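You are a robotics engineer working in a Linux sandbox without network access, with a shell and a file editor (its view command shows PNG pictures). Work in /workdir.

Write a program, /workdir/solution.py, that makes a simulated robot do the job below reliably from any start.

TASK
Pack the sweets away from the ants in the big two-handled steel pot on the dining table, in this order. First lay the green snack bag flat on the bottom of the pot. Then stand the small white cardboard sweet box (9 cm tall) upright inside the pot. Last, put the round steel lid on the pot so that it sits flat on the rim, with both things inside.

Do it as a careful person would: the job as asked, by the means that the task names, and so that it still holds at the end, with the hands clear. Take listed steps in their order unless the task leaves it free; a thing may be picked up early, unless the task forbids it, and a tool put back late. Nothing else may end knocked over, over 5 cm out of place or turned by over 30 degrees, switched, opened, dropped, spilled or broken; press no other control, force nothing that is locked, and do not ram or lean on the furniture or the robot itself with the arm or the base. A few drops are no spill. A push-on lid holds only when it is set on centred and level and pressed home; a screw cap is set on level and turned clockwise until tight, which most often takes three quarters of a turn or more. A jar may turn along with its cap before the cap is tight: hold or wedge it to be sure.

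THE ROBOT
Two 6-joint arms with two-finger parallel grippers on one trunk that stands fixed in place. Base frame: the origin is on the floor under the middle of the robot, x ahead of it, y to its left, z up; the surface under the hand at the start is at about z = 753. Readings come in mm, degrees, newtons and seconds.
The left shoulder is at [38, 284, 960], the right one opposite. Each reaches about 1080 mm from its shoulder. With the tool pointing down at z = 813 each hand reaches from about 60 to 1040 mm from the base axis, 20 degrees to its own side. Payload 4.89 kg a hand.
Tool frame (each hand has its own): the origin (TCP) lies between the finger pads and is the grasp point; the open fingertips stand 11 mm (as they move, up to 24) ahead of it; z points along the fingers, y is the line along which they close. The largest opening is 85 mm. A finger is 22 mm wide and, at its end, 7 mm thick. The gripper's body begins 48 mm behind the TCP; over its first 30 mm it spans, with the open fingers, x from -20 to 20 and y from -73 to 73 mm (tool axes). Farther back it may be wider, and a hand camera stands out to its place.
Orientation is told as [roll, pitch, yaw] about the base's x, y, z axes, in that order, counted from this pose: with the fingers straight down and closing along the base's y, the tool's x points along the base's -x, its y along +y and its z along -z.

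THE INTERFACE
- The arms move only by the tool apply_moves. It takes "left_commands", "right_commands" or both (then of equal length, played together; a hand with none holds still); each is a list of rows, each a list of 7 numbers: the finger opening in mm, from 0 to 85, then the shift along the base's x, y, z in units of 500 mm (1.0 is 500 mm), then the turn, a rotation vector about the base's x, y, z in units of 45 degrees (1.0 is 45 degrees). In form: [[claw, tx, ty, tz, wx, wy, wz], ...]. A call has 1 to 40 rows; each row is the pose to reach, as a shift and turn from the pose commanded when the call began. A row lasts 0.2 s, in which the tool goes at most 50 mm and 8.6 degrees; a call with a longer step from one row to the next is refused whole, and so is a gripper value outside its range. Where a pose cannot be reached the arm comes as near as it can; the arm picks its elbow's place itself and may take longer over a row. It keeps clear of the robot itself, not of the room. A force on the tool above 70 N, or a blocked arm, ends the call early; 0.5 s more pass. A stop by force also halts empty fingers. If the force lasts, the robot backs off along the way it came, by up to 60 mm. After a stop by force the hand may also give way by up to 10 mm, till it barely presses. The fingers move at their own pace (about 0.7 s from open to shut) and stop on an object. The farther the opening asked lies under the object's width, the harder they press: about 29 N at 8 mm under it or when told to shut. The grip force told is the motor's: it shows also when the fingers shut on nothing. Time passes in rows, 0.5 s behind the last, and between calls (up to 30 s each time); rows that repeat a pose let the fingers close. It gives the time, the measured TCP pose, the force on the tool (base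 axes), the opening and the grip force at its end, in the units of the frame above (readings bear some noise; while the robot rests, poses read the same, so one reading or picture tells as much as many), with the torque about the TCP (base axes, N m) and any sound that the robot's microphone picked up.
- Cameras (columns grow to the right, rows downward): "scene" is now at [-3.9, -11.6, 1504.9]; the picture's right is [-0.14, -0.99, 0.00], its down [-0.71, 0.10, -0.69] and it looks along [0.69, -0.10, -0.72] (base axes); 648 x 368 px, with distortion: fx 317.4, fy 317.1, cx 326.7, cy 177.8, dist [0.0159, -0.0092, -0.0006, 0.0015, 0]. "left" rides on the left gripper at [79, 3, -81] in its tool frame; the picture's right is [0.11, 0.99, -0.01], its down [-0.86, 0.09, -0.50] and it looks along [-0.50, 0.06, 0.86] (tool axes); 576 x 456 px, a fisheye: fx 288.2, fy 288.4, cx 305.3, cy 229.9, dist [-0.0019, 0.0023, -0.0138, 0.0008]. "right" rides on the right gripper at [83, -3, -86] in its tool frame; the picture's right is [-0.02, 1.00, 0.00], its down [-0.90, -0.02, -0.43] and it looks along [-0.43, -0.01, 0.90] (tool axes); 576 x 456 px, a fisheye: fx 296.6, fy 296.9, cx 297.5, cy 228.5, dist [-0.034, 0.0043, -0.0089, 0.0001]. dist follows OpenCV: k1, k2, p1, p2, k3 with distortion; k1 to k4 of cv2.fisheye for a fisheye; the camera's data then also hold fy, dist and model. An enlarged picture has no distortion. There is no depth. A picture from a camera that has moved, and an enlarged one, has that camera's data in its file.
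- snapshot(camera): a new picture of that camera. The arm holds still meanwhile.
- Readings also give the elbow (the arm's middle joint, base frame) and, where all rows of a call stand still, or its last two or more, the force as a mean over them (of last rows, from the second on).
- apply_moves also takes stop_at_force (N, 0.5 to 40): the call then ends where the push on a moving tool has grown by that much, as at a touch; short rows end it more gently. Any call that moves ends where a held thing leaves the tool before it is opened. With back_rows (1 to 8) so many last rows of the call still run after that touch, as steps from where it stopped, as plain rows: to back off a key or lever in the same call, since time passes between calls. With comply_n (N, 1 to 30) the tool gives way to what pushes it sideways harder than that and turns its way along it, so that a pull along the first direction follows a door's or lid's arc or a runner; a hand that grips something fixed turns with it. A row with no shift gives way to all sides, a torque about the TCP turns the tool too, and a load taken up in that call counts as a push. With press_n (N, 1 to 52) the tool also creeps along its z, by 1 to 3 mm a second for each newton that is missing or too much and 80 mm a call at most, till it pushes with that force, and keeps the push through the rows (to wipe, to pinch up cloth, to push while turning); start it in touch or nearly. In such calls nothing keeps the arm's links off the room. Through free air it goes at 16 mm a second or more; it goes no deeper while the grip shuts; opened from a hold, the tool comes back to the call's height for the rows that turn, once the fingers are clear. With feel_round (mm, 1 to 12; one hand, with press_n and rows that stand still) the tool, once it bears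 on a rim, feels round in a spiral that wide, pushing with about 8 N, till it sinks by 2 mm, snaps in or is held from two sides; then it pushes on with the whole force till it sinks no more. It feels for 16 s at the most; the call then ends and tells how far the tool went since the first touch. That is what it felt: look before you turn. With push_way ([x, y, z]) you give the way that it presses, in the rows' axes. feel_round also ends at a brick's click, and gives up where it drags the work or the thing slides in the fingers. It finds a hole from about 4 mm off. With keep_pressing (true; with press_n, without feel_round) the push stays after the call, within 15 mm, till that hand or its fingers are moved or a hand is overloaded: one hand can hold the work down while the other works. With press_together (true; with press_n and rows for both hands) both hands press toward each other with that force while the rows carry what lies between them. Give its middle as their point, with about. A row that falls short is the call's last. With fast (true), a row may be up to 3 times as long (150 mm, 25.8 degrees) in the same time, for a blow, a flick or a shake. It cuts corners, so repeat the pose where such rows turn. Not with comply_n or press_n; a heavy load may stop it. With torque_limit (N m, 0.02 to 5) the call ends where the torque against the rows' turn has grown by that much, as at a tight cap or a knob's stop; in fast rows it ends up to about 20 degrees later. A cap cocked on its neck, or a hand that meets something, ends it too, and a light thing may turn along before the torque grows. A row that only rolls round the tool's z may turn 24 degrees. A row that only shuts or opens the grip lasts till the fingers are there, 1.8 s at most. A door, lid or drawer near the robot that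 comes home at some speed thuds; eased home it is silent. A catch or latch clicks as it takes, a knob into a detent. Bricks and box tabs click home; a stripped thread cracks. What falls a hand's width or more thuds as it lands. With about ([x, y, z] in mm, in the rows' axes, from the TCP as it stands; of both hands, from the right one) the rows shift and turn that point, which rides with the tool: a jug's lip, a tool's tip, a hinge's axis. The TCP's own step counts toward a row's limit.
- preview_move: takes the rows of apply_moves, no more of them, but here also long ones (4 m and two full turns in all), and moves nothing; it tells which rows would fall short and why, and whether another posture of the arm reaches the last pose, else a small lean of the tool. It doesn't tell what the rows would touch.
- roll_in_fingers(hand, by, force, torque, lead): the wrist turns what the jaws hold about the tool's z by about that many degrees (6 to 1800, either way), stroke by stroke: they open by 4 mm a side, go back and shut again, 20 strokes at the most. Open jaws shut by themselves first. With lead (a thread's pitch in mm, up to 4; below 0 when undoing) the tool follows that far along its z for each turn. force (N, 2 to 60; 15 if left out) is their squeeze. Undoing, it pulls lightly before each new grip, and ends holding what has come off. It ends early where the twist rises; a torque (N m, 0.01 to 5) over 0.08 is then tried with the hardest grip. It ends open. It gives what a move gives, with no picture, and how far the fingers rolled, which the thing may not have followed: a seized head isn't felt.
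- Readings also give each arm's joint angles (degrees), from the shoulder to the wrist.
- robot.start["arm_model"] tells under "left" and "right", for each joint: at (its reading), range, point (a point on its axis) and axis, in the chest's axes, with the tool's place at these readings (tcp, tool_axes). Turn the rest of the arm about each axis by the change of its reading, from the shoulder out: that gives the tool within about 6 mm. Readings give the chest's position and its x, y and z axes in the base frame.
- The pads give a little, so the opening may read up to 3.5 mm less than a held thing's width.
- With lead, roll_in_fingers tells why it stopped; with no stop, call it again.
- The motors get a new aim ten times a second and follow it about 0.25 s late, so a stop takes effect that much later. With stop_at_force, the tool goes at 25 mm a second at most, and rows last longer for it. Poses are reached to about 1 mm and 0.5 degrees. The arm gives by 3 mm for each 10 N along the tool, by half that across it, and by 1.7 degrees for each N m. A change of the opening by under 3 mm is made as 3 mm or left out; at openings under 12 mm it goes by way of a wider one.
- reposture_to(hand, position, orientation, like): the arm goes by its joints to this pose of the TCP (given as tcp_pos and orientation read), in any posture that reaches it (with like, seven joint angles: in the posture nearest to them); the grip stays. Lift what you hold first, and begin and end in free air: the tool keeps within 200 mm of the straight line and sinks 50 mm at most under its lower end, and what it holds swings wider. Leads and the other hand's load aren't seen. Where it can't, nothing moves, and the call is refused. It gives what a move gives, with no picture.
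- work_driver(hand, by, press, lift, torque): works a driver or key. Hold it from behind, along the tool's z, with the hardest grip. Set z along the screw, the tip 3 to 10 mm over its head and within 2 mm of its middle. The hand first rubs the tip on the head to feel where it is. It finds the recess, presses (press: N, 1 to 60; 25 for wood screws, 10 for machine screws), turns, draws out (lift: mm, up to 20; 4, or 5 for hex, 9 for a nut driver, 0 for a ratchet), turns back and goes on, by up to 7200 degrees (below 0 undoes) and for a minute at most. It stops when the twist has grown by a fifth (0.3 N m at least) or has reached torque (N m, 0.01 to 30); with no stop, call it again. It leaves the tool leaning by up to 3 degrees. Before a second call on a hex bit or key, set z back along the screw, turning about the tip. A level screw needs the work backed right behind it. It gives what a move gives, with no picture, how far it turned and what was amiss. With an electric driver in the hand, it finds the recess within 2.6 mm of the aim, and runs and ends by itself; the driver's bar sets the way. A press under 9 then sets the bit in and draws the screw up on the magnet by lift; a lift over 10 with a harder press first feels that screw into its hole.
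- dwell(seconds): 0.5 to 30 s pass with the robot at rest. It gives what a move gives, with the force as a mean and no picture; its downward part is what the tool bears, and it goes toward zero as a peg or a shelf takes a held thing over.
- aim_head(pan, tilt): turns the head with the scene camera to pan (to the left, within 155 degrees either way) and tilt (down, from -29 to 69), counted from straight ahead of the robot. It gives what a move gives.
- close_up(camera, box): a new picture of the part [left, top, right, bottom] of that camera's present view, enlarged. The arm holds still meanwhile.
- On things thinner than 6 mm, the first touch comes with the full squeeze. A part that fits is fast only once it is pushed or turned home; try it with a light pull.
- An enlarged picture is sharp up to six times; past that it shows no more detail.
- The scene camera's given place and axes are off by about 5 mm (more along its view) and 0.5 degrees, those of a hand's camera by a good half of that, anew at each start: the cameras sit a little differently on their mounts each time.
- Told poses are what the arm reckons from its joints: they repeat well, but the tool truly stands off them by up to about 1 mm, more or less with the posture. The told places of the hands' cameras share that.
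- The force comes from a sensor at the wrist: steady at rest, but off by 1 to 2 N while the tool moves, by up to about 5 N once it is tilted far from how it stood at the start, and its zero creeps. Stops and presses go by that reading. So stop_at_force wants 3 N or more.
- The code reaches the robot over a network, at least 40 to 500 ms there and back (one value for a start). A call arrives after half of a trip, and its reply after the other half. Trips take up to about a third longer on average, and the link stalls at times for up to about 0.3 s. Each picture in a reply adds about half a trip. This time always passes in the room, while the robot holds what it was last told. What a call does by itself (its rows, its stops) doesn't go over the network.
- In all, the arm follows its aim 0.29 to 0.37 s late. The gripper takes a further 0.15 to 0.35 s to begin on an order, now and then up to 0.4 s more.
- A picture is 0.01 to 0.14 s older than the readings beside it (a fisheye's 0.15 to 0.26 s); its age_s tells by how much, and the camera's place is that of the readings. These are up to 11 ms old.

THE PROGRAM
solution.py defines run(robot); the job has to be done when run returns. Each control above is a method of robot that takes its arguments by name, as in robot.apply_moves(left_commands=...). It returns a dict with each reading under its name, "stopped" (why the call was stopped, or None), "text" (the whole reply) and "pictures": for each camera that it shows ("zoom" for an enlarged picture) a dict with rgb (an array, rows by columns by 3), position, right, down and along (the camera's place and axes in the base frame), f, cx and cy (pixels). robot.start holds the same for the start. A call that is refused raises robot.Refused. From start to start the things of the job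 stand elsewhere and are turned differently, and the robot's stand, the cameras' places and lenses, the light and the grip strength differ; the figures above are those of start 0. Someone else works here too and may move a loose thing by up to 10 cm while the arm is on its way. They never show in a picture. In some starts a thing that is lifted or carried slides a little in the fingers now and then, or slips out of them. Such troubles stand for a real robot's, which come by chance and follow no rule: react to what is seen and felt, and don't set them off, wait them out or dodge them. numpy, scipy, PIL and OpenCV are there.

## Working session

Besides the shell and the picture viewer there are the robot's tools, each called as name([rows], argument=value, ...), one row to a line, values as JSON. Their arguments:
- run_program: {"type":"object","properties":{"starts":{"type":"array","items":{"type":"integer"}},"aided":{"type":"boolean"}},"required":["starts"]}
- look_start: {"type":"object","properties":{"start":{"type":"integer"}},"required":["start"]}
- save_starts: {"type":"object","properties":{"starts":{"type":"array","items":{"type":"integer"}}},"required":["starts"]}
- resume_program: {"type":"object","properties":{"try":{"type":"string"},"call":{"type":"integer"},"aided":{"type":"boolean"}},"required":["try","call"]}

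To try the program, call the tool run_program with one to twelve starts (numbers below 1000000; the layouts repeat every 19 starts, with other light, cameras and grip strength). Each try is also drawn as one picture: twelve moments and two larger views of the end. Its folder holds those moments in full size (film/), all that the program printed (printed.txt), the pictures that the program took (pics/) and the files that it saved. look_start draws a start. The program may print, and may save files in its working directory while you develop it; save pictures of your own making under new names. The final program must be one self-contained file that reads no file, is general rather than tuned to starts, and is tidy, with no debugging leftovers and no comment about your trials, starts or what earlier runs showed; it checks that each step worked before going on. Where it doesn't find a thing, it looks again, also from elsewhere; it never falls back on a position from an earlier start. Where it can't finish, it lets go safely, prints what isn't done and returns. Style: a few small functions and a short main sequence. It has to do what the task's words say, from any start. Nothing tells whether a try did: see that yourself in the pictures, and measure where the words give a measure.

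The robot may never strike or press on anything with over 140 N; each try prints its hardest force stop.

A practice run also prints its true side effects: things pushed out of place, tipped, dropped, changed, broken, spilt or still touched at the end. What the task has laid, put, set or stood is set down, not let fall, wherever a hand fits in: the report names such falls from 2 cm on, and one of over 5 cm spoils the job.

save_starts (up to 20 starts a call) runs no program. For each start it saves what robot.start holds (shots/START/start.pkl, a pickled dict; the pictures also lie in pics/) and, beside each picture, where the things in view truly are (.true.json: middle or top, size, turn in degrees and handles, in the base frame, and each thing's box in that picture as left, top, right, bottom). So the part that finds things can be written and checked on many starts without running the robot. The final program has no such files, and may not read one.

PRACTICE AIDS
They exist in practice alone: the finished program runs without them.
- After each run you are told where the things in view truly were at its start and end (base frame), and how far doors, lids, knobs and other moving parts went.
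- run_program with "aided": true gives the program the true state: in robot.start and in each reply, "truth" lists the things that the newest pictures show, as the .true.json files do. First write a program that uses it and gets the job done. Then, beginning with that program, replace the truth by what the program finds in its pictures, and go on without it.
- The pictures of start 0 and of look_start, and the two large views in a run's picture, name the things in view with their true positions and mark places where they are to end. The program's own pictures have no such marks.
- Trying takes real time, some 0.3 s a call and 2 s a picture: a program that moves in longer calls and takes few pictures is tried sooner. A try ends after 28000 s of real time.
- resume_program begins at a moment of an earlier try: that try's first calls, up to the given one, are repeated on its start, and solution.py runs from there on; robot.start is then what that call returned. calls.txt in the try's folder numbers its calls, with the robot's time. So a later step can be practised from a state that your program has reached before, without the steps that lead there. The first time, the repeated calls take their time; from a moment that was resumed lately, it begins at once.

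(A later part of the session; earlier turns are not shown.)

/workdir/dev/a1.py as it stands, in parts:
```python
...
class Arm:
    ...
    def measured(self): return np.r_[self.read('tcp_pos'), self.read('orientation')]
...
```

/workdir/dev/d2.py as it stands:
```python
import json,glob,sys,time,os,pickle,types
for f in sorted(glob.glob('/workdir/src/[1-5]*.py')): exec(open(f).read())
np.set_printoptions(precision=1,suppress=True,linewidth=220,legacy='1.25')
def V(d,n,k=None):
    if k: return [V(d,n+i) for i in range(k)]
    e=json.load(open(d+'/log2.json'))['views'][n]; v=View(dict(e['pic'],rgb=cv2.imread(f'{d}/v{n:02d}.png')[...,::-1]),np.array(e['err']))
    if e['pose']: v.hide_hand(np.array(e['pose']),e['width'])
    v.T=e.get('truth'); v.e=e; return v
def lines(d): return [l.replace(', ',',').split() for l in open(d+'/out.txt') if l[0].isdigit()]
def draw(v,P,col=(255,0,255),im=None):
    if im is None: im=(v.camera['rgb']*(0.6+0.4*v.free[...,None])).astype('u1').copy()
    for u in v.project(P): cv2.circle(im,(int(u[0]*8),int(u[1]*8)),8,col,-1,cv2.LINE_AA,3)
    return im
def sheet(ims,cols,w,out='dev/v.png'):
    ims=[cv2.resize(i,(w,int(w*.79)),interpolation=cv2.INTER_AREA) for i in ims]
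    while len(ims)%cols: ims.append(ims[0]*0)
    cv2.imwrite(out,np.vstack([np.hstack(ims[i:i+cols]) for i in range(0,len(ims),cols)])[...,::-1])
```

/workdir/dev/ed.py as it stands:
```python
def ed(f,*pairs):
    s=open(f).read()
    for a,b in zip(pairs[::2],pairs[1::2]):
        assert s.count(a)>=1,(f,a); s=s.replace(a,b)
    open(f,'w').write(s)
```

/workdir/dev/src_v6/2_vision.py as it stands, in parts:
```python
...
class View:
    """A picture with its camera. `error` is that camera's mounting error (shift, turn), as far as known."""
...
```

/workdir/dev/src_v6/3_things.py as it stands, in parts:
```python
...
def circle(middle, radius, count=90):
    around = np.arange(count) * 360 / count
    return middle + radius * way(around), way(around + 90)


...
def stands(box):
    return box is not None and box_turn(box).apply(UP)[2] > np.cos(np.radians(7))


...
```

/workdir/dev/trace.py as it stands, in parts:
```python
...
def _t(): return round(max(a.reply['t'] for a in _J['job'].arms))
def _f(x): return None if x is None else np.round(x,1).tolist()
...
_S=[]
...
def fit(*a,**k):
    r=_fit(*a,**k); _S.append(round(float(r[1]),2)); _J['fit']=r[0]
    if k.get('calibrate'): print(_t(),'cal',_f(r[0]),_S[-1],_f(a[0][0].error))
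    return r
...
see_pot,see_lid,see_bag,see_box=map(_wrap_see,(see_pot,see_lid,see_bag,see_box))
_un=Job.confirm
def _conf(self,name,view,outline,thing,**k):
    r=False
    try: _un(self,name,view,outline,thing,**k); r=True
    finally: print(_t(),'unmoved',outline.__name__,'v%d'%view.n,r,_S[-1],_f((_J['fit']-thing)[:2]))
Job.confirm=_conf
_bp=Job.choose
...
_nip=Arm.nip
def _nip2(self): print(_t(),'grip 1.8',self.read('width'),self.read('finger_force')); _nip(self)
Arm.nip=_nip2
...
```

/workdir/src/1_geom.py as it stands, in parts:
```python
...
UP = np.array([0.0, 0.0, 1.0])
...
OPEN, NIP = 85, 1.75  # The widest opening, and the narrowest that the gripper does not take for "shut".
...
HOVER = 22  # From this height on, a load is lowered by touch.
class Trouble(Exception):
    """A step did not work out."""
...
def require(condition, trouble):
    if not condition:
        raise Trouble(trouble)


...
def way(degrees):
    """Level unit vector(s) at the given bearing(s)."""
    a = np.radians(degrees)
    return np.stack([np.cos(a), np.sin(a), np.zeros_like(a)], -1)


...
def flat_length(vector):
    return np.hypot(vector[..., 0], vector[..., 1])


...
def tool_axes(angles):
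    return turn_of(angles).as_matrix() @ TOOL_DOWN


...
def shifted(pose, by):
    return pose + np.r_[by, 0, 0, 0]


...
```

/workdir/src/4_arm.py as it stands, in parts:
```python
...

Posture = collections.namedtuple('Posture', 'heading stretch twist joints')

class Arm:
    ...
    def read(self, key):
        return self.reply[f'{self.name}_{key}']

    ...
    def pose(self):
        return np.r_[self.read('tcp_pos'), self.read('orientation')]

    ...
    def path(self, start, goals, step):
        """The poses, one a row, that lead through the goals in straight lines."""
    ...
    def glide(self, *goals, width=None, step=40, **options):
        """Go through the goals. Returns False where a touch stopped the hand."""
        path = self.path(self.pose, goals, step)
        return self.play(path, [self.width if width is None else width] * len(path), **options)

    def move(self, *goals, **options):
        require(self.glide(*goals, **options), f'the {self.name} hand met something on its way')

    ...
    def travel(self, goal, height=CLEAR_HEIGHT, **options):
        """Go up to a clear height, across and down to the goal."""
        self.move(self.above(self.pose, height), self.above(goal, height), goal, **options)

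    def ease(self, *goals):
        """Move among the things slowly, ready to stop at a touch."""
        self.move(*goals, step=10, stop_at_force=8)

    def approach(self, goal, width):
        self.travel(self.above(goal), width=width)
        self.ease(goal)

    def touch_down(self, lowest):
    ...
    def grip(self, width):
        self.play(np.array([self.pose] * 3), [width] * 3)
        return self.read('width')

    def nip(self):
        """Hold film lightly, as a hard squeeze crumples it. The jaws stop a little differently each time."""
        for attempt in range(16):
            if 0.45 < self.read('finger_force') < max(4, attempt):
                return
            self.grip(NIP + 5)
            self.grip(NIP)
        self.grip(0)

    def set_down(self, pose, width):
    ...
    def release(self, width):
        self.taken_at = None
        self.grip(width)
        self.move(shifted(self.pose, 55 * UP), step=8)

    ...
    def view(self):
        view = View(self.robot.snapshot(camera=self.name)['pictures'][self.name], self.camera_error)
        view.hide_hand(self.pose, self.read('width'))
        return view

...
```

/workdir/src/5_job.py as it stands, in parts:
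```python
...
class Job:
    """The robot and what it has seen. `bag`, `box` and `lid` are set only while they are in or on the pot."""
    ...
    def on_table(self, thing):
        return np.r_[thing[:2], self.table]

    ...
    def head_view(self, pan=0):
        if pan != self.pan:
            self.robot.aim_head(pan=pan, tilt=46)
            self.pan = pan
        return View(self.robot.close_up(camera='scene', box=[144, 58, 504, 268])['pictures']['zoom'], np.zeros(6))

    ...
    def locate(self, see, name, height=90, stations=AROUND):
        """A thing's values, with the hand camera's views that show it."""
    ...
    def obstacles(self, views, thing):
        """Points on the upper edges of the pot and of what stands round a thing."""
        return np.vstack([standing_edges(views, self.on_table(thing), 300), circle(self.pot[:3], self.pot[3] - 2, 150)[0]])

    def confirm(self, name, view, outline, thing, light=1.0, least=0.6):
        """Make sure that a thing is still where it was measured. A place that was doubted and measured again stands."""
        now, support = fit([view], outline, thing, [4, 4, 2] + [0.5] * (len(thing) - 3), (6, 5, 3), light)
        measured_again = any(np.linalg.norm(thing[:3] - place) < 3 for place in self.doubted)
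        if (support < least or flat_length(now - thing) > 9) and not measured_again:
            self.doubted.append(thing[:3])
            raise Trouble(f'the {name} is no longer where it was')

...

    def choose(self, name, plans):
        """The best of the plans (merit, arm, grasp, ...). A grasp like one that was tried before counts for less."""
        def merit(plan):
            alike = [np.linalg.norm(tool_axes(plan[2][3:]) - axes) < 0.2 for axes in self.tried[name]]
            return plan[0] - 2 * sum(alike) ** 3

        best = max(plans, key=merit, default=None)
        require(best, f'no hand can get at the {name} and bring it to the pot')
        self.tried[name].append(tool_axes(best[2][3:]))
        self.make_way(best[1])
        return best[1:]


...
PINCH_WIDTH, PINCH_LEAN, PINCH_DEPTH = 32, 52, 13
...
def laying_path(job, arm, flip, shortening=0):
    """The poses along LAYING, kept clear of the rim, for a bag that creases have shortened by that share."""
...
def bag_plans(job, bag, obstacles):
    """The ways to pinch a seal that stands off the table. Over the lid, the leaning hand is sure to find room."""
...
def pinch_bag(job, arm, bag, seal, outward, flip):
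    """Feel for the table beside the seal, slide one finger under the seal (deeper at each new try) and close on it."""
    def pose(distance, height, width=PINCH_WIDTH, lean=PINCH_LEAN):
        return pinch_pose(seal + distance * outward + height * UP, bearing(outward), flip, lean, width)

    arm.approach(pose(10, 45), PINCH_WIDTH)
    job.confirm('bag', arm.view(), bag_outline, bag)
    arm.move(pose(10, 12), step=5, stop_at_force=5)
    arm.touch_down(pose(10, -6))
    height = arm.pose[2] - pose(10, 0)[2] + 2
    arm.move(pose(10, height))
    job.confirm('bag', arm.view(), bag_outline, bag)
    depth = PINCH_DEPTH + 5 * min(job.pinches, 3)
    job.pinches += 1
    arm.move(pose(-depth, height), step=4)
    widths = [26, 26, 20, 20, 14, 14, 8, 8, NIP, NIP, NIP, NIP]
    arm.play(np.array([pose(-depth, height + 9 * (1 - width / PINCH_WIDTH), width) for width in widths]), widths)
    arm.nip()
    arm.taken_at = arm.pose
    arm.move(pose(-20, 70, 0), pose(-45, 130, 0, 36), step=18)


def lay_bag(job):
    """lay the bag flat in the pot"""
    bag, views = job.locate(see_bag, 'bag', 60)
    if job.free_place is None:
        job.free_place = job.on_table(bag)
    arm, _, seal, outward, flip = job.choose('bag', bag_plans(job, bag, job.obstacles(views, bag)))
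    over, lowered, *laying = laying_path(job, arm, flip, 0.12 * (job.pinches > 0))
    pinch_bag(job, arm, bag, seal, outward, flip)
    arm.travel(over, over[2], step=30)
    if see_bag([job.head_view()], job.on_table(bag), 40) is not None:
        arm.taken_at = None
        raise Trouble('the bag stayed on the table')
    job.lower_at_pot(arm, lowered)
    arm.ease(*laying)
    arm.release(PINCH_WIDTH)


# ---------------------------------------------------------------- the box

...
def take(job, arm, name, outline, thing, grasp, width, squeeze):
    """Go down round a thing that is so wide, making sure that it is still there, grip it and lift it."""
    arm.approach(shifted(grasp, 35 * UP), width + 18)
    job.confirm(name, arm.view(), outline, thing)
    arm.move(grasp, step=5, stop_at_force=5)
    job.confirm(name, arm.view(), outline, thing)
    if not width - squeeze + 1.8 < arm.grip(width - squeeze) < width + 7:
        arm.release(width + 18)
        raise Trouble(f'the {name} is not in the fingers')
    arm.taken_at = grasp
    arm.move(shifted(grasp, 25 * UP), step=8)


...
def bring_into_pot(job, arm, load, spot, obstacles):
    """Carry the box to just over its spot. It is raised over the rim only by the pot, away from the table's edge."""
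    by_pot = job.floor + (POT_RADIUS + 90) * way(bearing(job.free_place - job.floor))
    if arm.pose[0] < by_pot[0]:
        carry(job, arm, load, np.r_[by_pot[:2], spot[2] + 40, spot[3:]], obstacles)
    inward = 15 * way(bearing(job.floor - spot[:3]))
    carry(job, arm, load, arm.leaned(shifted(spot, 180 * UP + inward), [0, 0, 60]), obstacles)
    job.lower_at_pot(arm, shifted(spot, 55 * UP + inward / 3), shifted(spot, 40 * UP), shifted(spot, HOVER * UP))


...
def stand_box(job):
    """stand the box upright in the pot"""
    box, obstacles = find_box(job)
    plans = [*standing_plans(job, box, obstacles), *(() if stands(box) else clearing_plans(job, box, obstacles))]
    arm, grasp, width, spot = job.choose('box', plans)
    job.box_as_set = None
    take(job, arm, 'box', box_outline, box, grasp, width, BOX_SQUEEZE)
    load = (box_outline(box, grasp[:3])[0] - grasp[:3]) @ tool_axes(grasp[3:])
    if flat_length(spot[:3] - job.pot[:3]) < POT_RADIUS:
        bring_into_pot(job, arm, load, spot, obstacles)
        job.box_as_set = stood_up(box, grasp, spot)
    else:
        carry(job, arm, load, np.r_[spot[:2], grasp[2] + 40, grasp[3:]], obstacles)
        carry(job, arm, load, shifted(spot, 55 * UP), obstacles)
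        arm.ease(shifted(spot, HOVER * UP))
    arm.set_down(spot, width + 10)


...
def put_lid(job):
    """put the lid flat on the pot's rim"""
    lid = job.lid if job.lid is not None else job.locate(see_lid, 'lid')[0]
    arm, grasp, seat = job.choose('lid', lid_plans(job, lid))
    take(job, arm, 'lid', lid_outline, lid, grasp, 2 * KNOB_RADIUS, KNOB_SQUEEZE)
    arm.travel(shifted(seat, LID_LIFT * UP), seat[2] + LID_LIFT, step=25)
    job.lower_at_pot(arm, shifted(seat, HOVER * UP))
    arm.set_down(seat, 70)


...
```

run_program(starts=[0,1,2,3,4,5,9,10,11], aided=true)

```text
start 0: the program ran to its end; ended at 45 s after 20 calls; force stops 0; side effects: none; picture: runs/054_start0/film.png
truly, at the start (base frame, mm): coconut candy bag middle [526.0, -121.0, 767.0]; sweet box middle [564.0, -243.0, 798.0], turned -96.0 degrees; pot lid middle [572.0, 138.0, 774.0], turned 72.0 degrees; stock pot middle [852.0, -3.0, 828.0], turned 73.0 degrees; vitamin tub middle [742.0, -351.0, 931.0], turned 133.0 degrees; tea box middle [492.0, -390.0, 795.0], turned 57.0 degrees; milk powder tin middle [746.0, -354.0, 831.0], turned 132.0 degrees; small glass middle [483.0, -463.0, 796.0], turned 76.0 degrees; tea glass middle [793.0, -218.0, 808.0], turned 101.0 degrees
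truly, at the end (base frame, mm): coconut candy bag middle [540.0, -120.0, 767.0]; stock pot top [852.0, -3.0, 758.0], turned 73.0 degrees; sweet box middle [564.0, -243.0, 798.0], turned -96.0 degrees; pot lid middle [572.0, 138.0, 774.0], turned 72.0 degrees; stock pot middle [852.0, -3.0, 828.0], turned 73.0 degrees; tea glass middle [793.0, -218.0, 808.0], turned 101.0 degrees; vitamin tub middle [742.0, -351.0, 931.0], turned 133.0 degrees; milk powder tin middle [746.0, -354.0, 831.0], turned 132.0 degrees
W 1.75 D 17 1.3 0.1 d432 b82 s117 d368 b99 s118 1.3 0.1 top 23.0 mid 9.0

start 1: the program ran to its end; ended at 50 s after 20 calls; force stops 0; side effects: none; picture: runs/054_start1/film.png
truly, at the start (base frame, mm): coconut candy bag middle [521.0, -56.0, 770.0]; sweet box middle [508.0, -229.0, 798.0], turned 106.0 degrees; pot lid middle [558.0, 191.0, 778.0], turned 83.0 degrees; stock pot middle [827.0, 100.0, 831.0], turned 105.0 degrees; vitamin tub middle [672.0, -245.0, 933.0], turned 105.0 degrees; milk powder tin middle [673.0, -250.0, 835.0], turned 105.0 degrees; tea box middle [507.0, -334.0, 796.0], turned 103.0 degrees; small glass middle [565.0, -402.0, 799.0], turned 53.0 degrees; tea glass middle [760.0, -123.0, 811.0], turned 82.0 degrees
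truly, at the end (base frame, mm): coconut candy bag middle [539.0, -53.0, 770.0]; stock pot top [827.0, 100.0, 761.0], turned 105.0 degrees; sweet box middle [508.0, -229.0, 798.0], turned 106.0 degrees; pot lid middle [558.0, 191.0, 778.0], turned 83.0 degrees; stock pot middle [827.0, 100.0, 831.0], turned 105.0 degrees; tea glass middle [760.0, -123.0, 811.0], turned 82.0 degrees; vitamin tub middle [672.0, -245.0, 933.0], turned 105.0 degrees; tea box middle [507.0, -334.0, 796.0], turned 103.0 degrees; small glass middle [565.0, -402.0, 799.0], turned 53.0 degrees; milk powder tin middle [673.0, -250.0, 835.0], turned 105.0 degrees
W 6 D 20 7.8 0.1 d427 b82 s-116 d361 b98 s-117 7.8 0.1 top 23.0 mid 9.0

start 2: the program ran to its end; ended at 44 s after 20 calls; force stops 0; side effects: none; picture: runs/054_start2/film.png
truly, at the start (base frame, mm): coconut candy bag middle [518.0, -111.0, 760.0]; sweet box middle [598.0, -200.0, 791.0], turned 27.0 degrees; pot lid middle [542.0, 142.0, 768.0], turned 111.0 degrees; stock pot middle [826.0, 51.0, 821.0], turned 108.0 degrees; vitamin tub middle [741.0, -358.0, 922.0], turned 49.0 degrees; tea box middle [497.0, -385.0, 789.0], turned 78.0 degrees; tea glass middle [726.0, -195.0, 801.0], turned 108.0 degrees; milk powder tin middle [738.0, -362.0, 824.0], turned 48.0 degrees; small glass middle [502.0, -455.0, 789.0], turned 81.0 degrees
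truly, at the end (base frame, mm): coconut candy bag middle [541.0, -110.0, 760.0]; stock pot top [826.0, 51.0, 751.0], turned 108.0 degrees; sweet box middle [598.0, -200.0, 791.0], turned 27.0 degrees; pot lid middle [542.0, 142.0, 768.0], turned 111.0 degrees; stock pot middle [826.0, 51.0, 821.0], turned 108.0 degrees; tea glass middle [726.0, -195.0, 801.0], turned 108.0 degrees; small glass middle [502.0, -455.0, 789.0], turned 81.0 degrees; tea box middle [497.0, -385.0, 789.0], turned 78.0 degrees; vitamin tub middle [741.0, -358.0, 922.0], turned 49.0 degrees
W 11 D 24 10.8 0.0 d428 b81 s-143 d363 b97 s-142 10.8 0.0 top 23.0 mid 9.0

start 3: the program ran to its end; ended at 51 s after 20 calls; force stops 0; side effects: none; picture: runs/054_start3/film.png
truly, at the start (base frame, mm): coconut candy bag middle [479.0, -9.0, 770.0]; stock pot top [781.0, 158.0, 761.0], turned 99.0 degrees; sweet box middle [458.0, -116.0, 799.0], turned 163.0 degrees; pot lid middle [507.0, 264.0, 778.0], turned 95.0 degrees; stock pot middle [781.0, 158.0, 831.0], turned 99.0 degrees; vitamin tub middle [638.0, -179.0, 928.0], turned 145.0 degrees; milk powder tin middle [642.0, -182.0, 833.0], turned 144.0 degrees; tea box middle [471.0, -284.0, 796.0], turned 112.0 degrees; tea glass middle [739.0, -69.0, 811.0], turned 82.0 degrees; small glass middle [477.0, -353.0, 799.0], turned 83.0 degrees
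truly, at the end (base frame, mm): coconut candy bag middle [497.0, -15.0, 770.0]; stock pot top [781.0, 158.0, 761.0], turned 99.0 degrees; sweet box middle [458.0, -116.0, 799.0], turned 163.0 degrees; pot lid middle [507.0, 264.0, 778.0], turned 95.0 degrees; stock pot middle [781.0, 158.0, 831.0], turned 99.0 degrees; tea glass middle [739.0, -69.0, 811.0], turned 82.0 degrees; vitamin tub middle [638.0, -179.0, 928.0], turned 145.0 degrees; milk powder tin middle [642.0, -182.0, 833.0], turned 144.0 degrees; small glass middle [477.0, -353.0, 799.0], turned 83.0 degrees; tea box middle [471.0, -284.0, 796.0], turned 112.0 degrees
W 1.75 D 17 2.0 0.1 d431 b82 s-115 d368 b99 s-112 2.0 0.1 top 23.0 mid 9.0

start 4: the program ran to its end; ended at 44 s after 20 calls; force stops 0; side effects: none; picture: runs/054_start4/film.png
truly, at the start (base frame, mm): coconut candy bag middle [577.0, -40.0, 757.0]; sweet box middle [564.0, -182.0, 785.0], turned 115.0 degrees; pot lid middle [587.0, 220.0, 765.0], turned 94.0 degrees; stock pot middle [871.0, 129.0, 818.0], turned 104.0 degrees; vitamin tub middle [722.0, -255.0, 918.0], turned 85.0 degrees; milk powder tin middle [722.0, -260.0, 820.0], turned 85.0 degrees; tea box middle [570.0, -316.0, 783.0], turned 104.0 degrees; small glass middle [578.0, -384.0, 786.0], turned 84.0 degrees; tea glass middle [873.0, -109.0, 798.0], turned 108.0 degrees
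truly, at the end (base frame, mm): coconut candy bag middle [598.0, -50.0, 757.0]; stock pot top [871.0, 129.0, 748.0], turned 104.0 degrees; sweet box middle [564.0, -182.0, 785.0], turned 115.0 degrees; pot lid middle [587.0, 220.0, 765.0], turned 94.0 degrees; stock pot middle [871.0, 129.0, 818.0], turned 104.0 degrees; tea glass middle [873.0, -109.0, 798.0], turned 108.0 degrees; vitamin tub middle [722.0, -255.0, 918.0], turned 85.0 degrees; small glass middle [578.0, -384.0, 786.0], turned 84.0 degrees
W 6 D 20 7.6 0.1 d427 b81 s-137 d362 b97 s-138 7.6 0.1 top 23.0 mid 9.0

start 5: the program ran to its end; ended at 43 s after 20 calls; force stops 0; side effects: none; picture: runs/054_start5/film.png
truly, at the start (base frame, mm): coconut candy bag middle [566.0, -221.0, 767.0]; sweet box middle [581.0, -338.0, 796.0], turned -152.0 degrees; pot lid middle [634.0, 24.0, 775.0], turned 87.0 degrees; stock pot middle [889.0, -115.0, 828.0], turned 94.0 degrees; vitamin tub middle [747.0, -453.0, 933.0], turned 46.0 degrees; tea box middle [499.0, -487.0, 794.0], turned 76.0 degrees
truly, at the end (base frame, mm): coconut candy bag middle [588.0, -239.0, 767.0]; stock pot top [889.0, -115.0, 758.0], turned 94.0 degrees; sweet box middle [581.0, -338.0, 796.0], turned -152.0 degrees; pot lid middle [634.0, 24.0, 775.0], turned 87.0 degrees; stock pot middle [889.0, -115.0, 828.0], turned 94.0 degrees; tea glass middle [852.0, -345.0, 808.0], turned 63.0 degrees; vitamin tub middle [747.0, -453.0, 933.0], turned 46.0 degrees; milk powder tin middle [743.0, -456.0, 832.0], turned 46.0 degrees
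W 11 D 24 10.8 0.1 d426 b80 s162 d361 b96 s161 10.8 0.1 top 23.0 mid 9.0

start 9: the program ran to its end; ended at 44 s after 20 calls; force stops 0; side effects: none; picture: runs/054_start9/film.png
truly, at the start (base frame, mm): coconut candy bag middle [576.0, -86.0, 773.0]; sweet box middle [561.0, -249.0, 802.0], turned -110.0 degrees; pot lid middle [593.0, 168.0, 781.0], turned 114.0 degrees; stock pot middle [898.0, 76.0, 835.0], turned 89.0 degrees; vitamin tub middle [736.0, -306.0, 943.0], turned 53.0 degrees; tea box middle [563.0, -351.0, 800.0], turned 120.0 degrees; milk powder tin middle [733.0, -310.0, 841.0], turned 53.0 degrees; small glass middle [571.0, -430.0, 802.0], turned 82.0 degrees
truly, at the end (base frame, mm): coconut candy bag middle [590.0, -85.0, 773.0]; stock pot top [898.0, 76.0, 764.0], turned 89.0 degrees; sweet box middle [561.0, -249.0, 802.0], turned -110.0 degrees; pot lid middle [593.0, 168.0, 781.0], turned 114.0 degrees; stock pot middle [898.0, 76.0, 835.0], turned 89.0 degrees; tea glass middle [856.0, -152.0, 815.0], turned 86.0 degrees; vitamin tub middle [736.0, -306.0, 943.0], turned 53.0 degrees; small glass middle [571.0, -430.0, 802.0], turned 82.0 degrees; tea box middle [563.0, -351.0, 800.0], turned 120.0 degrees
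W 1.75 D 17 1.2 0.0 d444 b83 s-133 d381 b99 s-135 1.2 0.1 top 22.0 mid 8.0

start 10: the program ran to its end; ended at 43 s after 20 calls; force stops 0; side effects: none; picture: runs/054_start10/film.png
truly, at the start (base frame, mm): coconut candy bag middle [573.0, -169.0, 755.0]; sweet box middle [686.0, -242.0, 783.0], turned -155.0 degrees; pot lid middle [605.0, 99.0, 763.0], turned 107.0 degrees; stock pot middle [875.0, 8.0, 816.0], turned 103.0 degrees; vitamin tub middle [817.0, -376.0, 916.0], turned 137.0 degrees; tea glass middle [796.0, -231.0, 796.0], turned 138.0 degrees; milk powder tin middle [820.0, -379.0, 819.0], turned 137.0 degrees; tea box middle [569.0, -447.0, 781.0], turned 106.0 degrees; small glass middle [595.0, -513.0, 784.0], turned 94.0 degrees
truly, at the end (base frame, mm): coconut candy bag middle [595.0, -177.0, 755.0]; stock pot top [881.0, -4.0, 746.0], turned 108.0 degrees; sweet box middle [686.0, -242.0, 783.0], turned -155.0 degrees; pot lid middle [605.0, 99.0, 763.0], turned 107.0 degrees; stock pot middle [881.0, -4.0, 816.0], turned 108.0 degrees; tea glass middle [796.0, -231.0, 796.0], turned 138.0 degrees; vitamin tub middle [817.0, -376.0, 916.0], turned 137.0 degrees; tea box middle [569.0, -447.0, 781.0], turned 106.0 degrees; small glass middle [595.0, -513.0, 784.0], turned 94.0 degrees
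W 6 D 20 6.8 0.0 d435 b80 s-184 d370 b96 s-181 6.8 0.1 top 23.0 mid 9.0

start 11: the program crashed; ended at 15 s after 5 calls; force stops 0; side effects: none; picture: runs/054_start11/film.png
truly, at the start (base frame, mm): coconut candy bag middle [484.0, -240.0, 770.0]; sweet box middle [519.0, -443.0, 801.0], turned 101.0 degrees; pot lid middle [552.0, 6.0, 777.0], turned 90.0 degrees; stock pot middle [813.0, -151.0, 831.0], turned 94.0 degrees; vitamin tub middle [654.0, -499.0, 932.0], turned 41.0 degrees; milk powder tin middle [651.0, -503.0, 834.0], turned 40.0 degrees; tea box middle [415.0, -511.0, 798.0], turned 87.0 degrees; tea glass middle [752.0, -364.0, 811.0], turned 68.0 degrees; small glass middle [413.0, -577.0, 798.0], turned 72.0 degrees
truly, at the end (base frame, mm): coconut candy bag middle [484.0, -240.0, 770.0]; sweet box middle [519.0, -443.0, 801.0], turned 101.0 degrees; pot lid middle [552.0, 6.0, 777.0], turned 90.0 degrees; stock pot middle [813.0, -151.0, 831.0], turned 94.0 degrees; tea box middle [415.0, -511.0, 798.0], turned 87.0 degrees; small glass middle [413.0, -577.0, 798.0], turned 72.0 degrees; milk powder tin middle [651.0, -503.0, 834.0], turned 40.0 degrees; tea glass middle [752.0, -364.0, 811.0], turned 68.0 degrees; vitamin tub middle [654.0, -499.0, 932.0], turned 41.0 degrees
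Traceback (most recent call last):
  File "solution.py", line 1051, in run
    arm.touch_down(pose(10, -6))
    ~~~~~~~~~~~~~~^^^^^^^^^^^^^^
  File "solution.py", line 545, in touch_down
    require(not self.glide(lowest, step=0.8, stop_at_force=3.5), 'nothing was felt under the hand')
                ~~~~~~~~~~^^^^^^^^^^^^^^^^^^^^^^^^^^^^^^^^^^^^^
  File "solution.py", line 521, in glide
    return self.play(path, [self.width if width is None else width] * len(path), **options)
           ~~~~~~~~~^^^^^^^^^^^^^^^^^^^^^^^^^^^^^^^^^^^^^^^^^^^^^^^^^^^^^^^^^^^^^^^^^^^^^^^
  File "solution.py", line 504, in play
    require(np.linalg.norm((self.pose - part[-1])[:3]) < slack, f'the {self.name} hand fell short of its goal')
    ~~~~~~~^^^^^^^^^^^^^^^^^^^^^^^^^^^^^^^^^^^^^^^^^^^^^^^^^^^^^^^^^^^^^^^^^^^^^^^^^^^^^^^^^^^^^^^^^^^^^^^^^^^^
  File "solution.py", line 43, in require
    raise Trouble(trouble)
<run_path>.Trouble: the right hand fell short of its goal
```

```bash
cd /workdir && python - <<'E'
import json,glob,numpy as np
n=0
for d in sorted(glob.glob('/workdir/runs/*/log2.json')):
    L=json.load(open(d)); V=L['views']; n+=1
    for name in ('stock pot','coconut candy bag','sweet box','pot lid'):
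        last=None
        for i,v in enumerate(V):
            t=(v.get('truth') or {}).get(name)
            if not t: continue
            if last is not None:
                dd=np.array(t['centre'])-last['centre']
                if np.linalg.norm(dd)>1.5:
                    if name=='stock pot' or (abs(dd[2])<2 and 12<np.linalg.norm(dd)<110): print(d.split('/')[3],name[-3:],'v',i,dd[:2],round(np.linalg.norm(dd)),'turn',t.get('yaw',0)-last.get('yaw',0),end=' | ' if name!='stock pot' else ' <<<<\n')
                    if name!='stock pot': break
            last=t
print(n)
E
```

```text
013_start37 lid v 39 [ 5. 30.] 30 turn 0.0 | 020_start55 bag v 18 [106.   9.] 106 turn 0 | 020_start57 bag v 18 [40. 48.] 62 turn 0 | 020_start58 bag v 18 [-6. 45.] 45 turn 0 | 020_start63 lid v 60 [ -7. -62.] 62 turn 0.0 | 022_start51 bag v 18 [-2. 23.] 23 turn 0 | 022_start55 bag v 18 [13. 32.] 35 turn 0 | 022_start58 bag v 18 [-14.  22.] 26 turn 0 | 027_start51 bag v 18 [-11.   8.] 14 turn 0 | 027_start55 bag v 18 [42. 42.] 59 turn 0 | 027_start58 pot v 94 [ 4. -1.] 4 turn 0.0 <<<<
027_start58 bag v 18 [-1. 19.] 19 turn 0 | 028_start48 lid v 82 [ 14. -17.] 22 turn -100.0 | 028_start50 lid v 38 [ 35. -56.] 66 turn 1.0 | 028_start57 pot v 81 [ 3. -2.] 4 turn 1.0 <<<<
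028_start57 pot v 91 [ 2. -1.] 2 turn 0.0 <<<<
028_start58 lid v 72 [ 36. -19.] 41 turn 39.0 | 030_start73 lid v 48 [ 39. -68.] 78 turn 0.0 | 030_start82 pot v 40 [ 0. -4.] 4 turn 0.0 <<<<
036_start47 pot v 15 [-1. -3.] 3 turn -1.0 <<<<
040_start83 pot v 70 [2. 1.] 2 turn 0.0 <<<<
041_start105 lid v 38 [ 33. -56.] 65 turn 0.0 | 041_start112 lid v 38 [-31. -66.] 73 turn 0.0 | 050_start108 lid v 38 [-19. -46.] 50 turn 0.0 | 050_start139 box v 29 [24. 55.] 60 turn 8.0 | 050_start98 lid v 38 [ -9. -92.] 92 turn 0.0 | 052_start200 lid v 38 [ 23. -56.] 61 turn 0.0 | 052_start202 lid v 38 [-11. -63.] 64 turn 1.0 | 052_start206 lid v 38 [ -1. -59.] 59 turn 0.0 | 052_start207 lid v 38 [-24. -56.] 61 turn 1.0 | 052_start210 lid v 38 [  8. -63.] 64 turn 0.0 | 053_start212 pot v 19 [ 9. 31.] 32 turn -3.0 <<<<
053_start212 bag v 18 [58. 50.] 77 turn 0 | 053_start212 box v 51 [17. 21.] 27 turn 5.0 | 053_start220 bag v 18 [ 3. 36.] 36 turn 0 | 053_start221 bag v 18 [24. 64.] 68 turn 0 | 053_start221 lid v 81 [ 21. -81.] 84 turn 0.0 | 139
```

View /workdir/runs/054_start10/film.png

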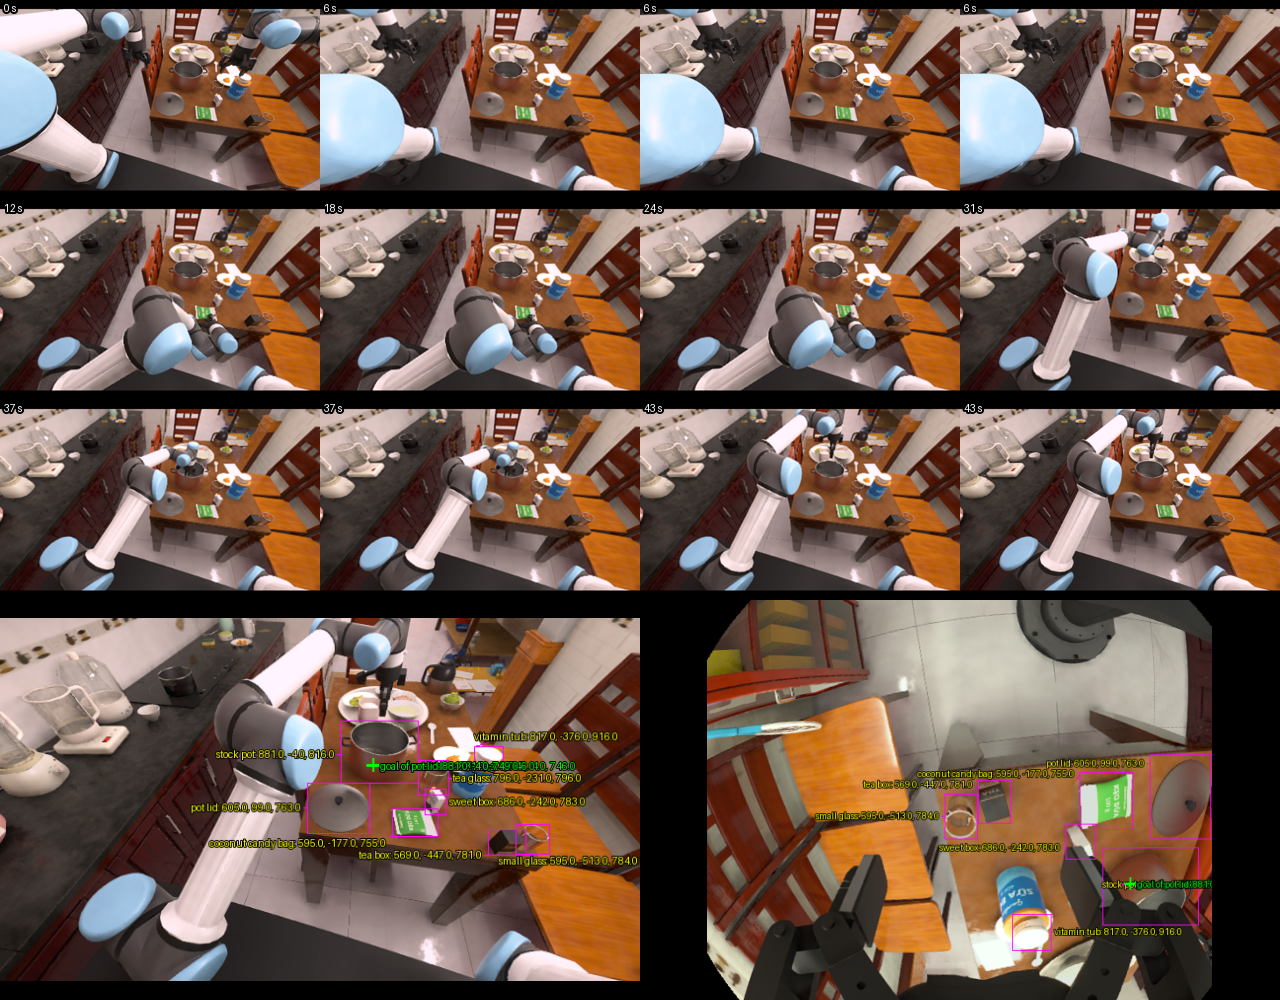

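```bash
cd /workdir/dev && python - <<'E'
from d2 import *
rows=[]
for d in sorted(glob.glob('/workdir/runs/*/log2.json')):
    L=json.load(open(d)); seen={}
    for v in L['views']:
        if v.get('pose') and v['pic']['cx'] not in seen:
            p=np.array(v['pose']); A=tool_axes(p[3:])
            seen[v['pic']['cx']]=np.r_[(np.array(v['pic']['position'])-p[:3])@A, np.degrees(np.arcsin(np.array(v['pic']['along'])@A))[:2]]
    for k,s in enumerate(seen.values()):
        rows.append(np.r_[int(d.split('start')[1].split('/')[0]),k,s])
R=np.unique(np.round(rows,0),axis=0); print(len(R)); print(np.percentile(R[:,2:],[0,2,10,50,90,98,100],axis=0))
print(R[np.isin(R[:,0],[212,10,47,82])]); print(R[np.argsort(-R[:,4])[:10]])
for f in sorted(glob.glob('/workdir/runs/054_start10/pics/*.json'))[:12]: print(f[-22:],end=' ')
E
cat /workdir/runs/054_start10/calls.txt | tail -8
```

```text
231
[[ 73.  -7. -88. -30.  -4.]
 [ 73.  -6. -87. -30.  -4.]
 [ 75.  -5. -86. -30.  -3.]
 [ 80.   0. -83. -26.   0.]
 [ 83.   5. -80. -22.   3.]
 [ 84.   6. -79. -21.   4.]
 [ 85.   7. -79. -21.   4.]]
[[ 47.   0.  84.  -5. -87. -25.   2.]
 [ 47.   0.  84.  -4. -88. -25.   2.]
 [ 47.   1.  80.  -4. -80. -26.   2.]
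 [ 82.   0.  75.   1. -84. -29.  -3.]
 [ 82.   0.  75.   2. -84. -29.  -3.]
 [ 82.   1.  83.  -4. -80. -29.  -3.]
 [212.   0.  84.   7. -85. -22.  -1.]
 [212.   1.  80.   5. -79. -29.   1.]]
[[ 19.   1.  77.  -3. -79. -25.   4.]
 [ 48.   1.  83.   0. -79. -23.   3.]
 [ 48.   1.  82.   0. -79. -23.   3.]
 [ 61.   1.  80.  -3. -79. -24.  -4.]
 [212.   1.  80.   5. -79. -29.   1.]
 [ 84.   1.  73.  -5. -79. -24.  -1.]
 [ 30.   0.  79.  -5. -80. -28.   2.]
 [ 38.   1.  74.   3. -80. -26.  -4.]
 [ 48.   1.  83.   0. -80. -23.   3.]
 [ 47.   1.  80.  -4. -80. -26.   2.]]
t10/pics/000_left.json 10/pics/000_right.json 10/pics/000_scene.json 10/pics/004_scene.json t10/pics/014_left.json t10/pics/018_left.json t10/pics/020_left.json t10/pics/027_left.json 13 30.6 s snapshot
14 32.6 s apply_moves
15 32.7 s snapshot
16 37.2 s apply_moves
17 39.1 s apply_moves
18 41.3 s apply_moves
19 43.0 s apply_moves
20 43.1 s snapshot
```

```bash
cd /workdir/dev && ls ../runs/054_start10/pics; python - <<'E'
from d2 import *
ims=[]
for n in ('014','018','020'):
    c=json.load(open(f'/workdir/runs/054_start10/pics/{n}_left.json'))
    c=c.get('camera',c) if isinstance(c.get('camera'),dict) else c
    if n=='014': print(list(c))
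    if 'f' not in c: c['f']=c['fx']
    v=View(dict(c,rgb=cv2.imread(f'/workdir/runs/054_start10/pics/{n}_left.png')[...,::-1]),np.zeros(6))
    im=draw(v,circle(np.array([875,8,891.]),117.5)[0]); ims.append(draw(v,circle(np.array([881,-4,891.]),117.5)[0],(0,255,0),im))
    print(n,v.position)
sheet(ims,3,560)
E
```

```text
000_left.json
000_left.png
000_right.json
000_right.png
000_scene.json
000_scene.png
004_scene.json
004_scene.png
014_left.json
014_left.png
018_left.json
018_left.png
020_left.json
020_left.png
027_left.json
027_left.png
['position', 'right', 'down', 'along', 'f', 'cx', 'cy', 'fy', 'dist', 'model', 'age_s']
014 [ 447.7 -105.7  821.8]
018 [ 802.7   87.2 1125.3]
020 [813.5  86.6 996.6]
```

View /workdir/dev/v.png

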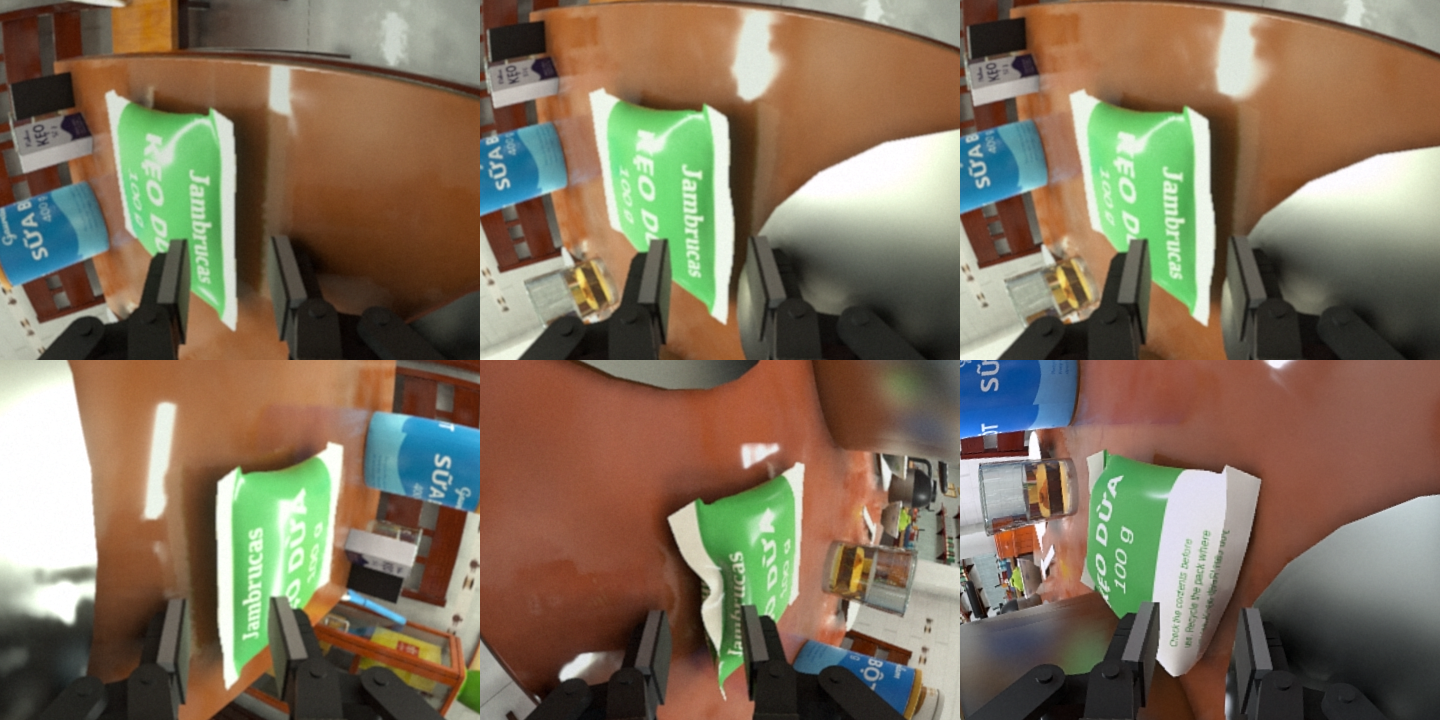

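```bash
cd /workdir/dev && sed -i "s#out='dev/v.png'#out='/workdir/dev/v.png'#" d2.py && python - <<'E'
from d2 import *
ims=[]
for n in ('018','020','027'):
    c=json.load(open(f'/workdir/runs/054_start10/pics/{n}_left.json'))
    v=View(dict(c,rgb=cv2.imread(f'/workdir/runs/054_start10/pics/{n}_left.png')[...,::-1]),np.zeros(6))
    im=draw(v,circle(np.array([875,8,891.]),117.5)[0]); ims.append(draw(v,circle(np.array([881,-4,891.]),117.5)[0],(0,255,0),im))
sheet(ims,3,500)
E
```

```text
(no output)
```

View /workdir/dev/v.png

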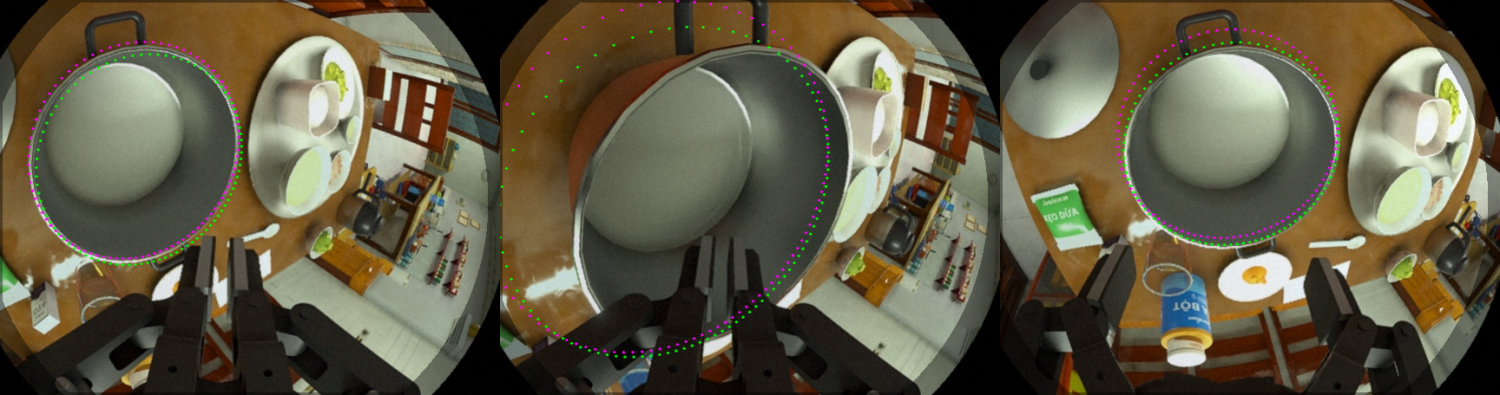

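```bash
cd /workdir && python - <<'E'
import sys; sys.path.insert(0,'dev')
from ed import ed
s=open('src/5_job.py').read()
a=s.index("    def confirm(self, name"); b=s.index("    def choose(")
s=s[:a]+'''    def in_place(self, view, outline, thing, light=1.0, least=0.6):
        """Whether a thing is still where it was measured. A place that was doubted and measured again stands."""
        now, support = fit([view], outline, thing, [4, 4, 2] + [0.5] * (len(thing) - 3), (6, 5, 3), light)
        measured_again = any(np.linalg.norm(thing[:3] - place) < 3 for place in self.doubted)
        if measured_again or (support > least and flat_length(now - thing) < 9):
            return True
        self.doubted.append(thing[:3])
        return False

    def confirm(self, name, arm, outline, thing):
        require(self.in_place(arm.view(), outline, thing), f'the {name} is no longer where it was')

    def pot_in_place(self):
        return self.pot_from_head is None or self.in_place(self.head_view(), near_rim, self.pot_from_head, 0.2, 0.45)

    def follow_pot(self):
        """Shift the pot's place by as much as the head camera sees it moved."""
        now = see_pot([self.head_view()], self.on_table(self.pot), 130)
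        require(now is not None and self.pot_from_head is not None, 'the pot is no longer where it was')
        self.pot, self.pot_from_head = self.pot + (now - self.pot_from_head) * [1, 1, 0, 0], now

    def lower_at_pot(self, arm, *goals):
        """Bring a load down at the pot. Returns whether nothing was in the way and the pot stayed in its place."""
        return self.pot_in_place() and arm.glide(*goals, **GENTLY) and self.pot_in_place()

'''+s[b:]
a=s.index("def lay_bag"); b=s.index("# ---------------------------------------------------------------- the box")
s=s[:a]+'''def lower_bag(job, arm, bag, flip):
    """Let the bag down into the pot's mouth, following the pot if that is moved. Returns the rest of the way."""
    for _ in range(3):
        over, lowered, *laying = laying_path(job, arm, flip, 0.12 * (job.pinches > 1))
        arm.travel(over, over[2], step=30)
        if see_bag([job.head_view()], job.on_table(bag), 40) is not None:
            arm.taken_at = None
            raise Trouble('the bag stayed on the table')
        if job.lower_at_pot(arm, lowered):
            return laying
        arm.move(over, step=15)
        job.follow_pot()
    raise Trouble('the way into the pot is not free')


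def lay_bag(job):
    """lay the bag flat in the pot"""
    bag, views = job.locate(see_bag, 'bag', 60)
    if job.free_place is None:
        job.free_place = job.on_table(bag)
    arm, _, seal, outward, flip = job.choose('bag', bag_plans(job, bag, job.obstacles(views, bag)))
    pinch_bag(job, arm, bag, seal, outward, flip)
    arm.move(*lower_bag(job, arm, bag, flip), **GENTLY)
    arm.release(PINCH_WIDTH)


'''+s[b:]
open('src/5_job.py','w').write(s)
ed('src/5_job.py',"arm.view(), bag_outline, bag)","arm, bag_outline, bag)","job.confirm(name, arm.view(), outline, thing)","job.confirm(name, arm, outline, thing)",
'''    job.lower_at_pot(arm, shifted(spot, 55 * UP + inward / 3), shifted(spot, 40 * UP), shifted(spot, HOVER * UP))
''','''    way_down = shifted(spot, 55 * UP + inward / 3), shifted(spot, 40 * UP), shifted(spot, HOVER * UP)
    require(job.lower_at_pot(arm, *way_down), 'the way into the pot is not free')
''','''        arm.ease(shifted(spot, HOVER * UP))''','''        arm.move(shifted(spot, HOVER * UP), **GENTLY)''',
'''    job.lower_at_pot(arm, shifted(seat, HOVER * UP))''','''    require(job.lower_at_pot(arm, shifted(seat, HOVER * UP)), 'the way onto the pot is not free')''',
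'''    arm.nip()
''','''    if not arm.nip():
        arm.move(pose(10, 20), pose(20, 70), step=8, width=PINCH_WIDTH)
        raise Trouble("the bag's seal is not in the fingers")
''')
ed('src/4_arm.py','''    def ease(self, *goals):
        """Move among the things slowly, ready to stop at a touch."""
        self.move(*goals, step=10, stop_at_force=8)

''','','''        self.ease(goal)
''','''        self.move(goal, **GENTLY)
''',"Posture = coll","GENTLY = {'step': 10, 'stop_at_force': 8}  # Among the things, the hand goes slowly and stops at a touch.\nPosture = coll",
'''        """Hold film lightly, as a hard squeeze crumples it. The jaws stop a little differently each time."""
        for attempt in range(16):
            if 0.45 < self.read('finger_force') < max(4, attempt):
                return
            self.grip(NIP + 5)
            self.grip(NIP)
        self.grip(0)
''','''        """Hold film lightly, as a hard squeeze crumples it. Returns False where there is none between the fingers.

        The jaws stop a little differently each time, so they close anew until the force is right.
        """
        for attempt in range(16):
            touches = self.read('finger_force') > 0.45
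            if self.read('finger_force') < max(4, attempt) and (touches or self.read('width') < 0.9):
                return touches
            self.grip(NIP + 5)
            self.grip(NIP)
        self.grip(0)
        return True
''')
ed('dev/trace.py','''_un=Job.confirm
def _conf(self,name,view,outline,thing,**k):
    r=False
    try: _un(self,name,view,outline,thing,**k); r=True
    finally: print(_t(),'unmoved',outline.__name__,'v%d'%view.n,r,_S[-1],_f((_J['fit']-thing)[:2]))
Job.confirm=_conf''','''_un=Job.in_place
def _conf(self,view,outline,thing,*a):
    r=_un(self,view,outline,thing,*a); print(_t(),'unmoved',outline.__name__,'v%d'%view.n,r,_S[-1],_f((_J['fit']-thing)[:2]),'F',[x.read('finger_force') for x in self.arms]); return r
Job.in_place=_conf''',"self.read('finger_force')); _nip(self)","self.read('finger_force')); return _nip(self)")
E
sh dev/mk.sh dev/trace.py; cat dev/rep.sh
```

```text
1128 solution.py
cd /workdir/dev; python sum2.py ../runs/$1_* | sed 's/grip [^|]*|/|/'; for d in ../runs/$1_*; do echo -n "${d##*start}: "; grep " grip 1.8 " $d/out.txt | awk '{printf "%s/%s ",$4,$5}'; echo -n '; '; done; echo; python drops.py $1; grep -B1 "Trouble" ../runs/$1_*/out.txt | grep -v "Trouble\|^--" | sed 's/.*start//' | cut -c1-100; date
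```

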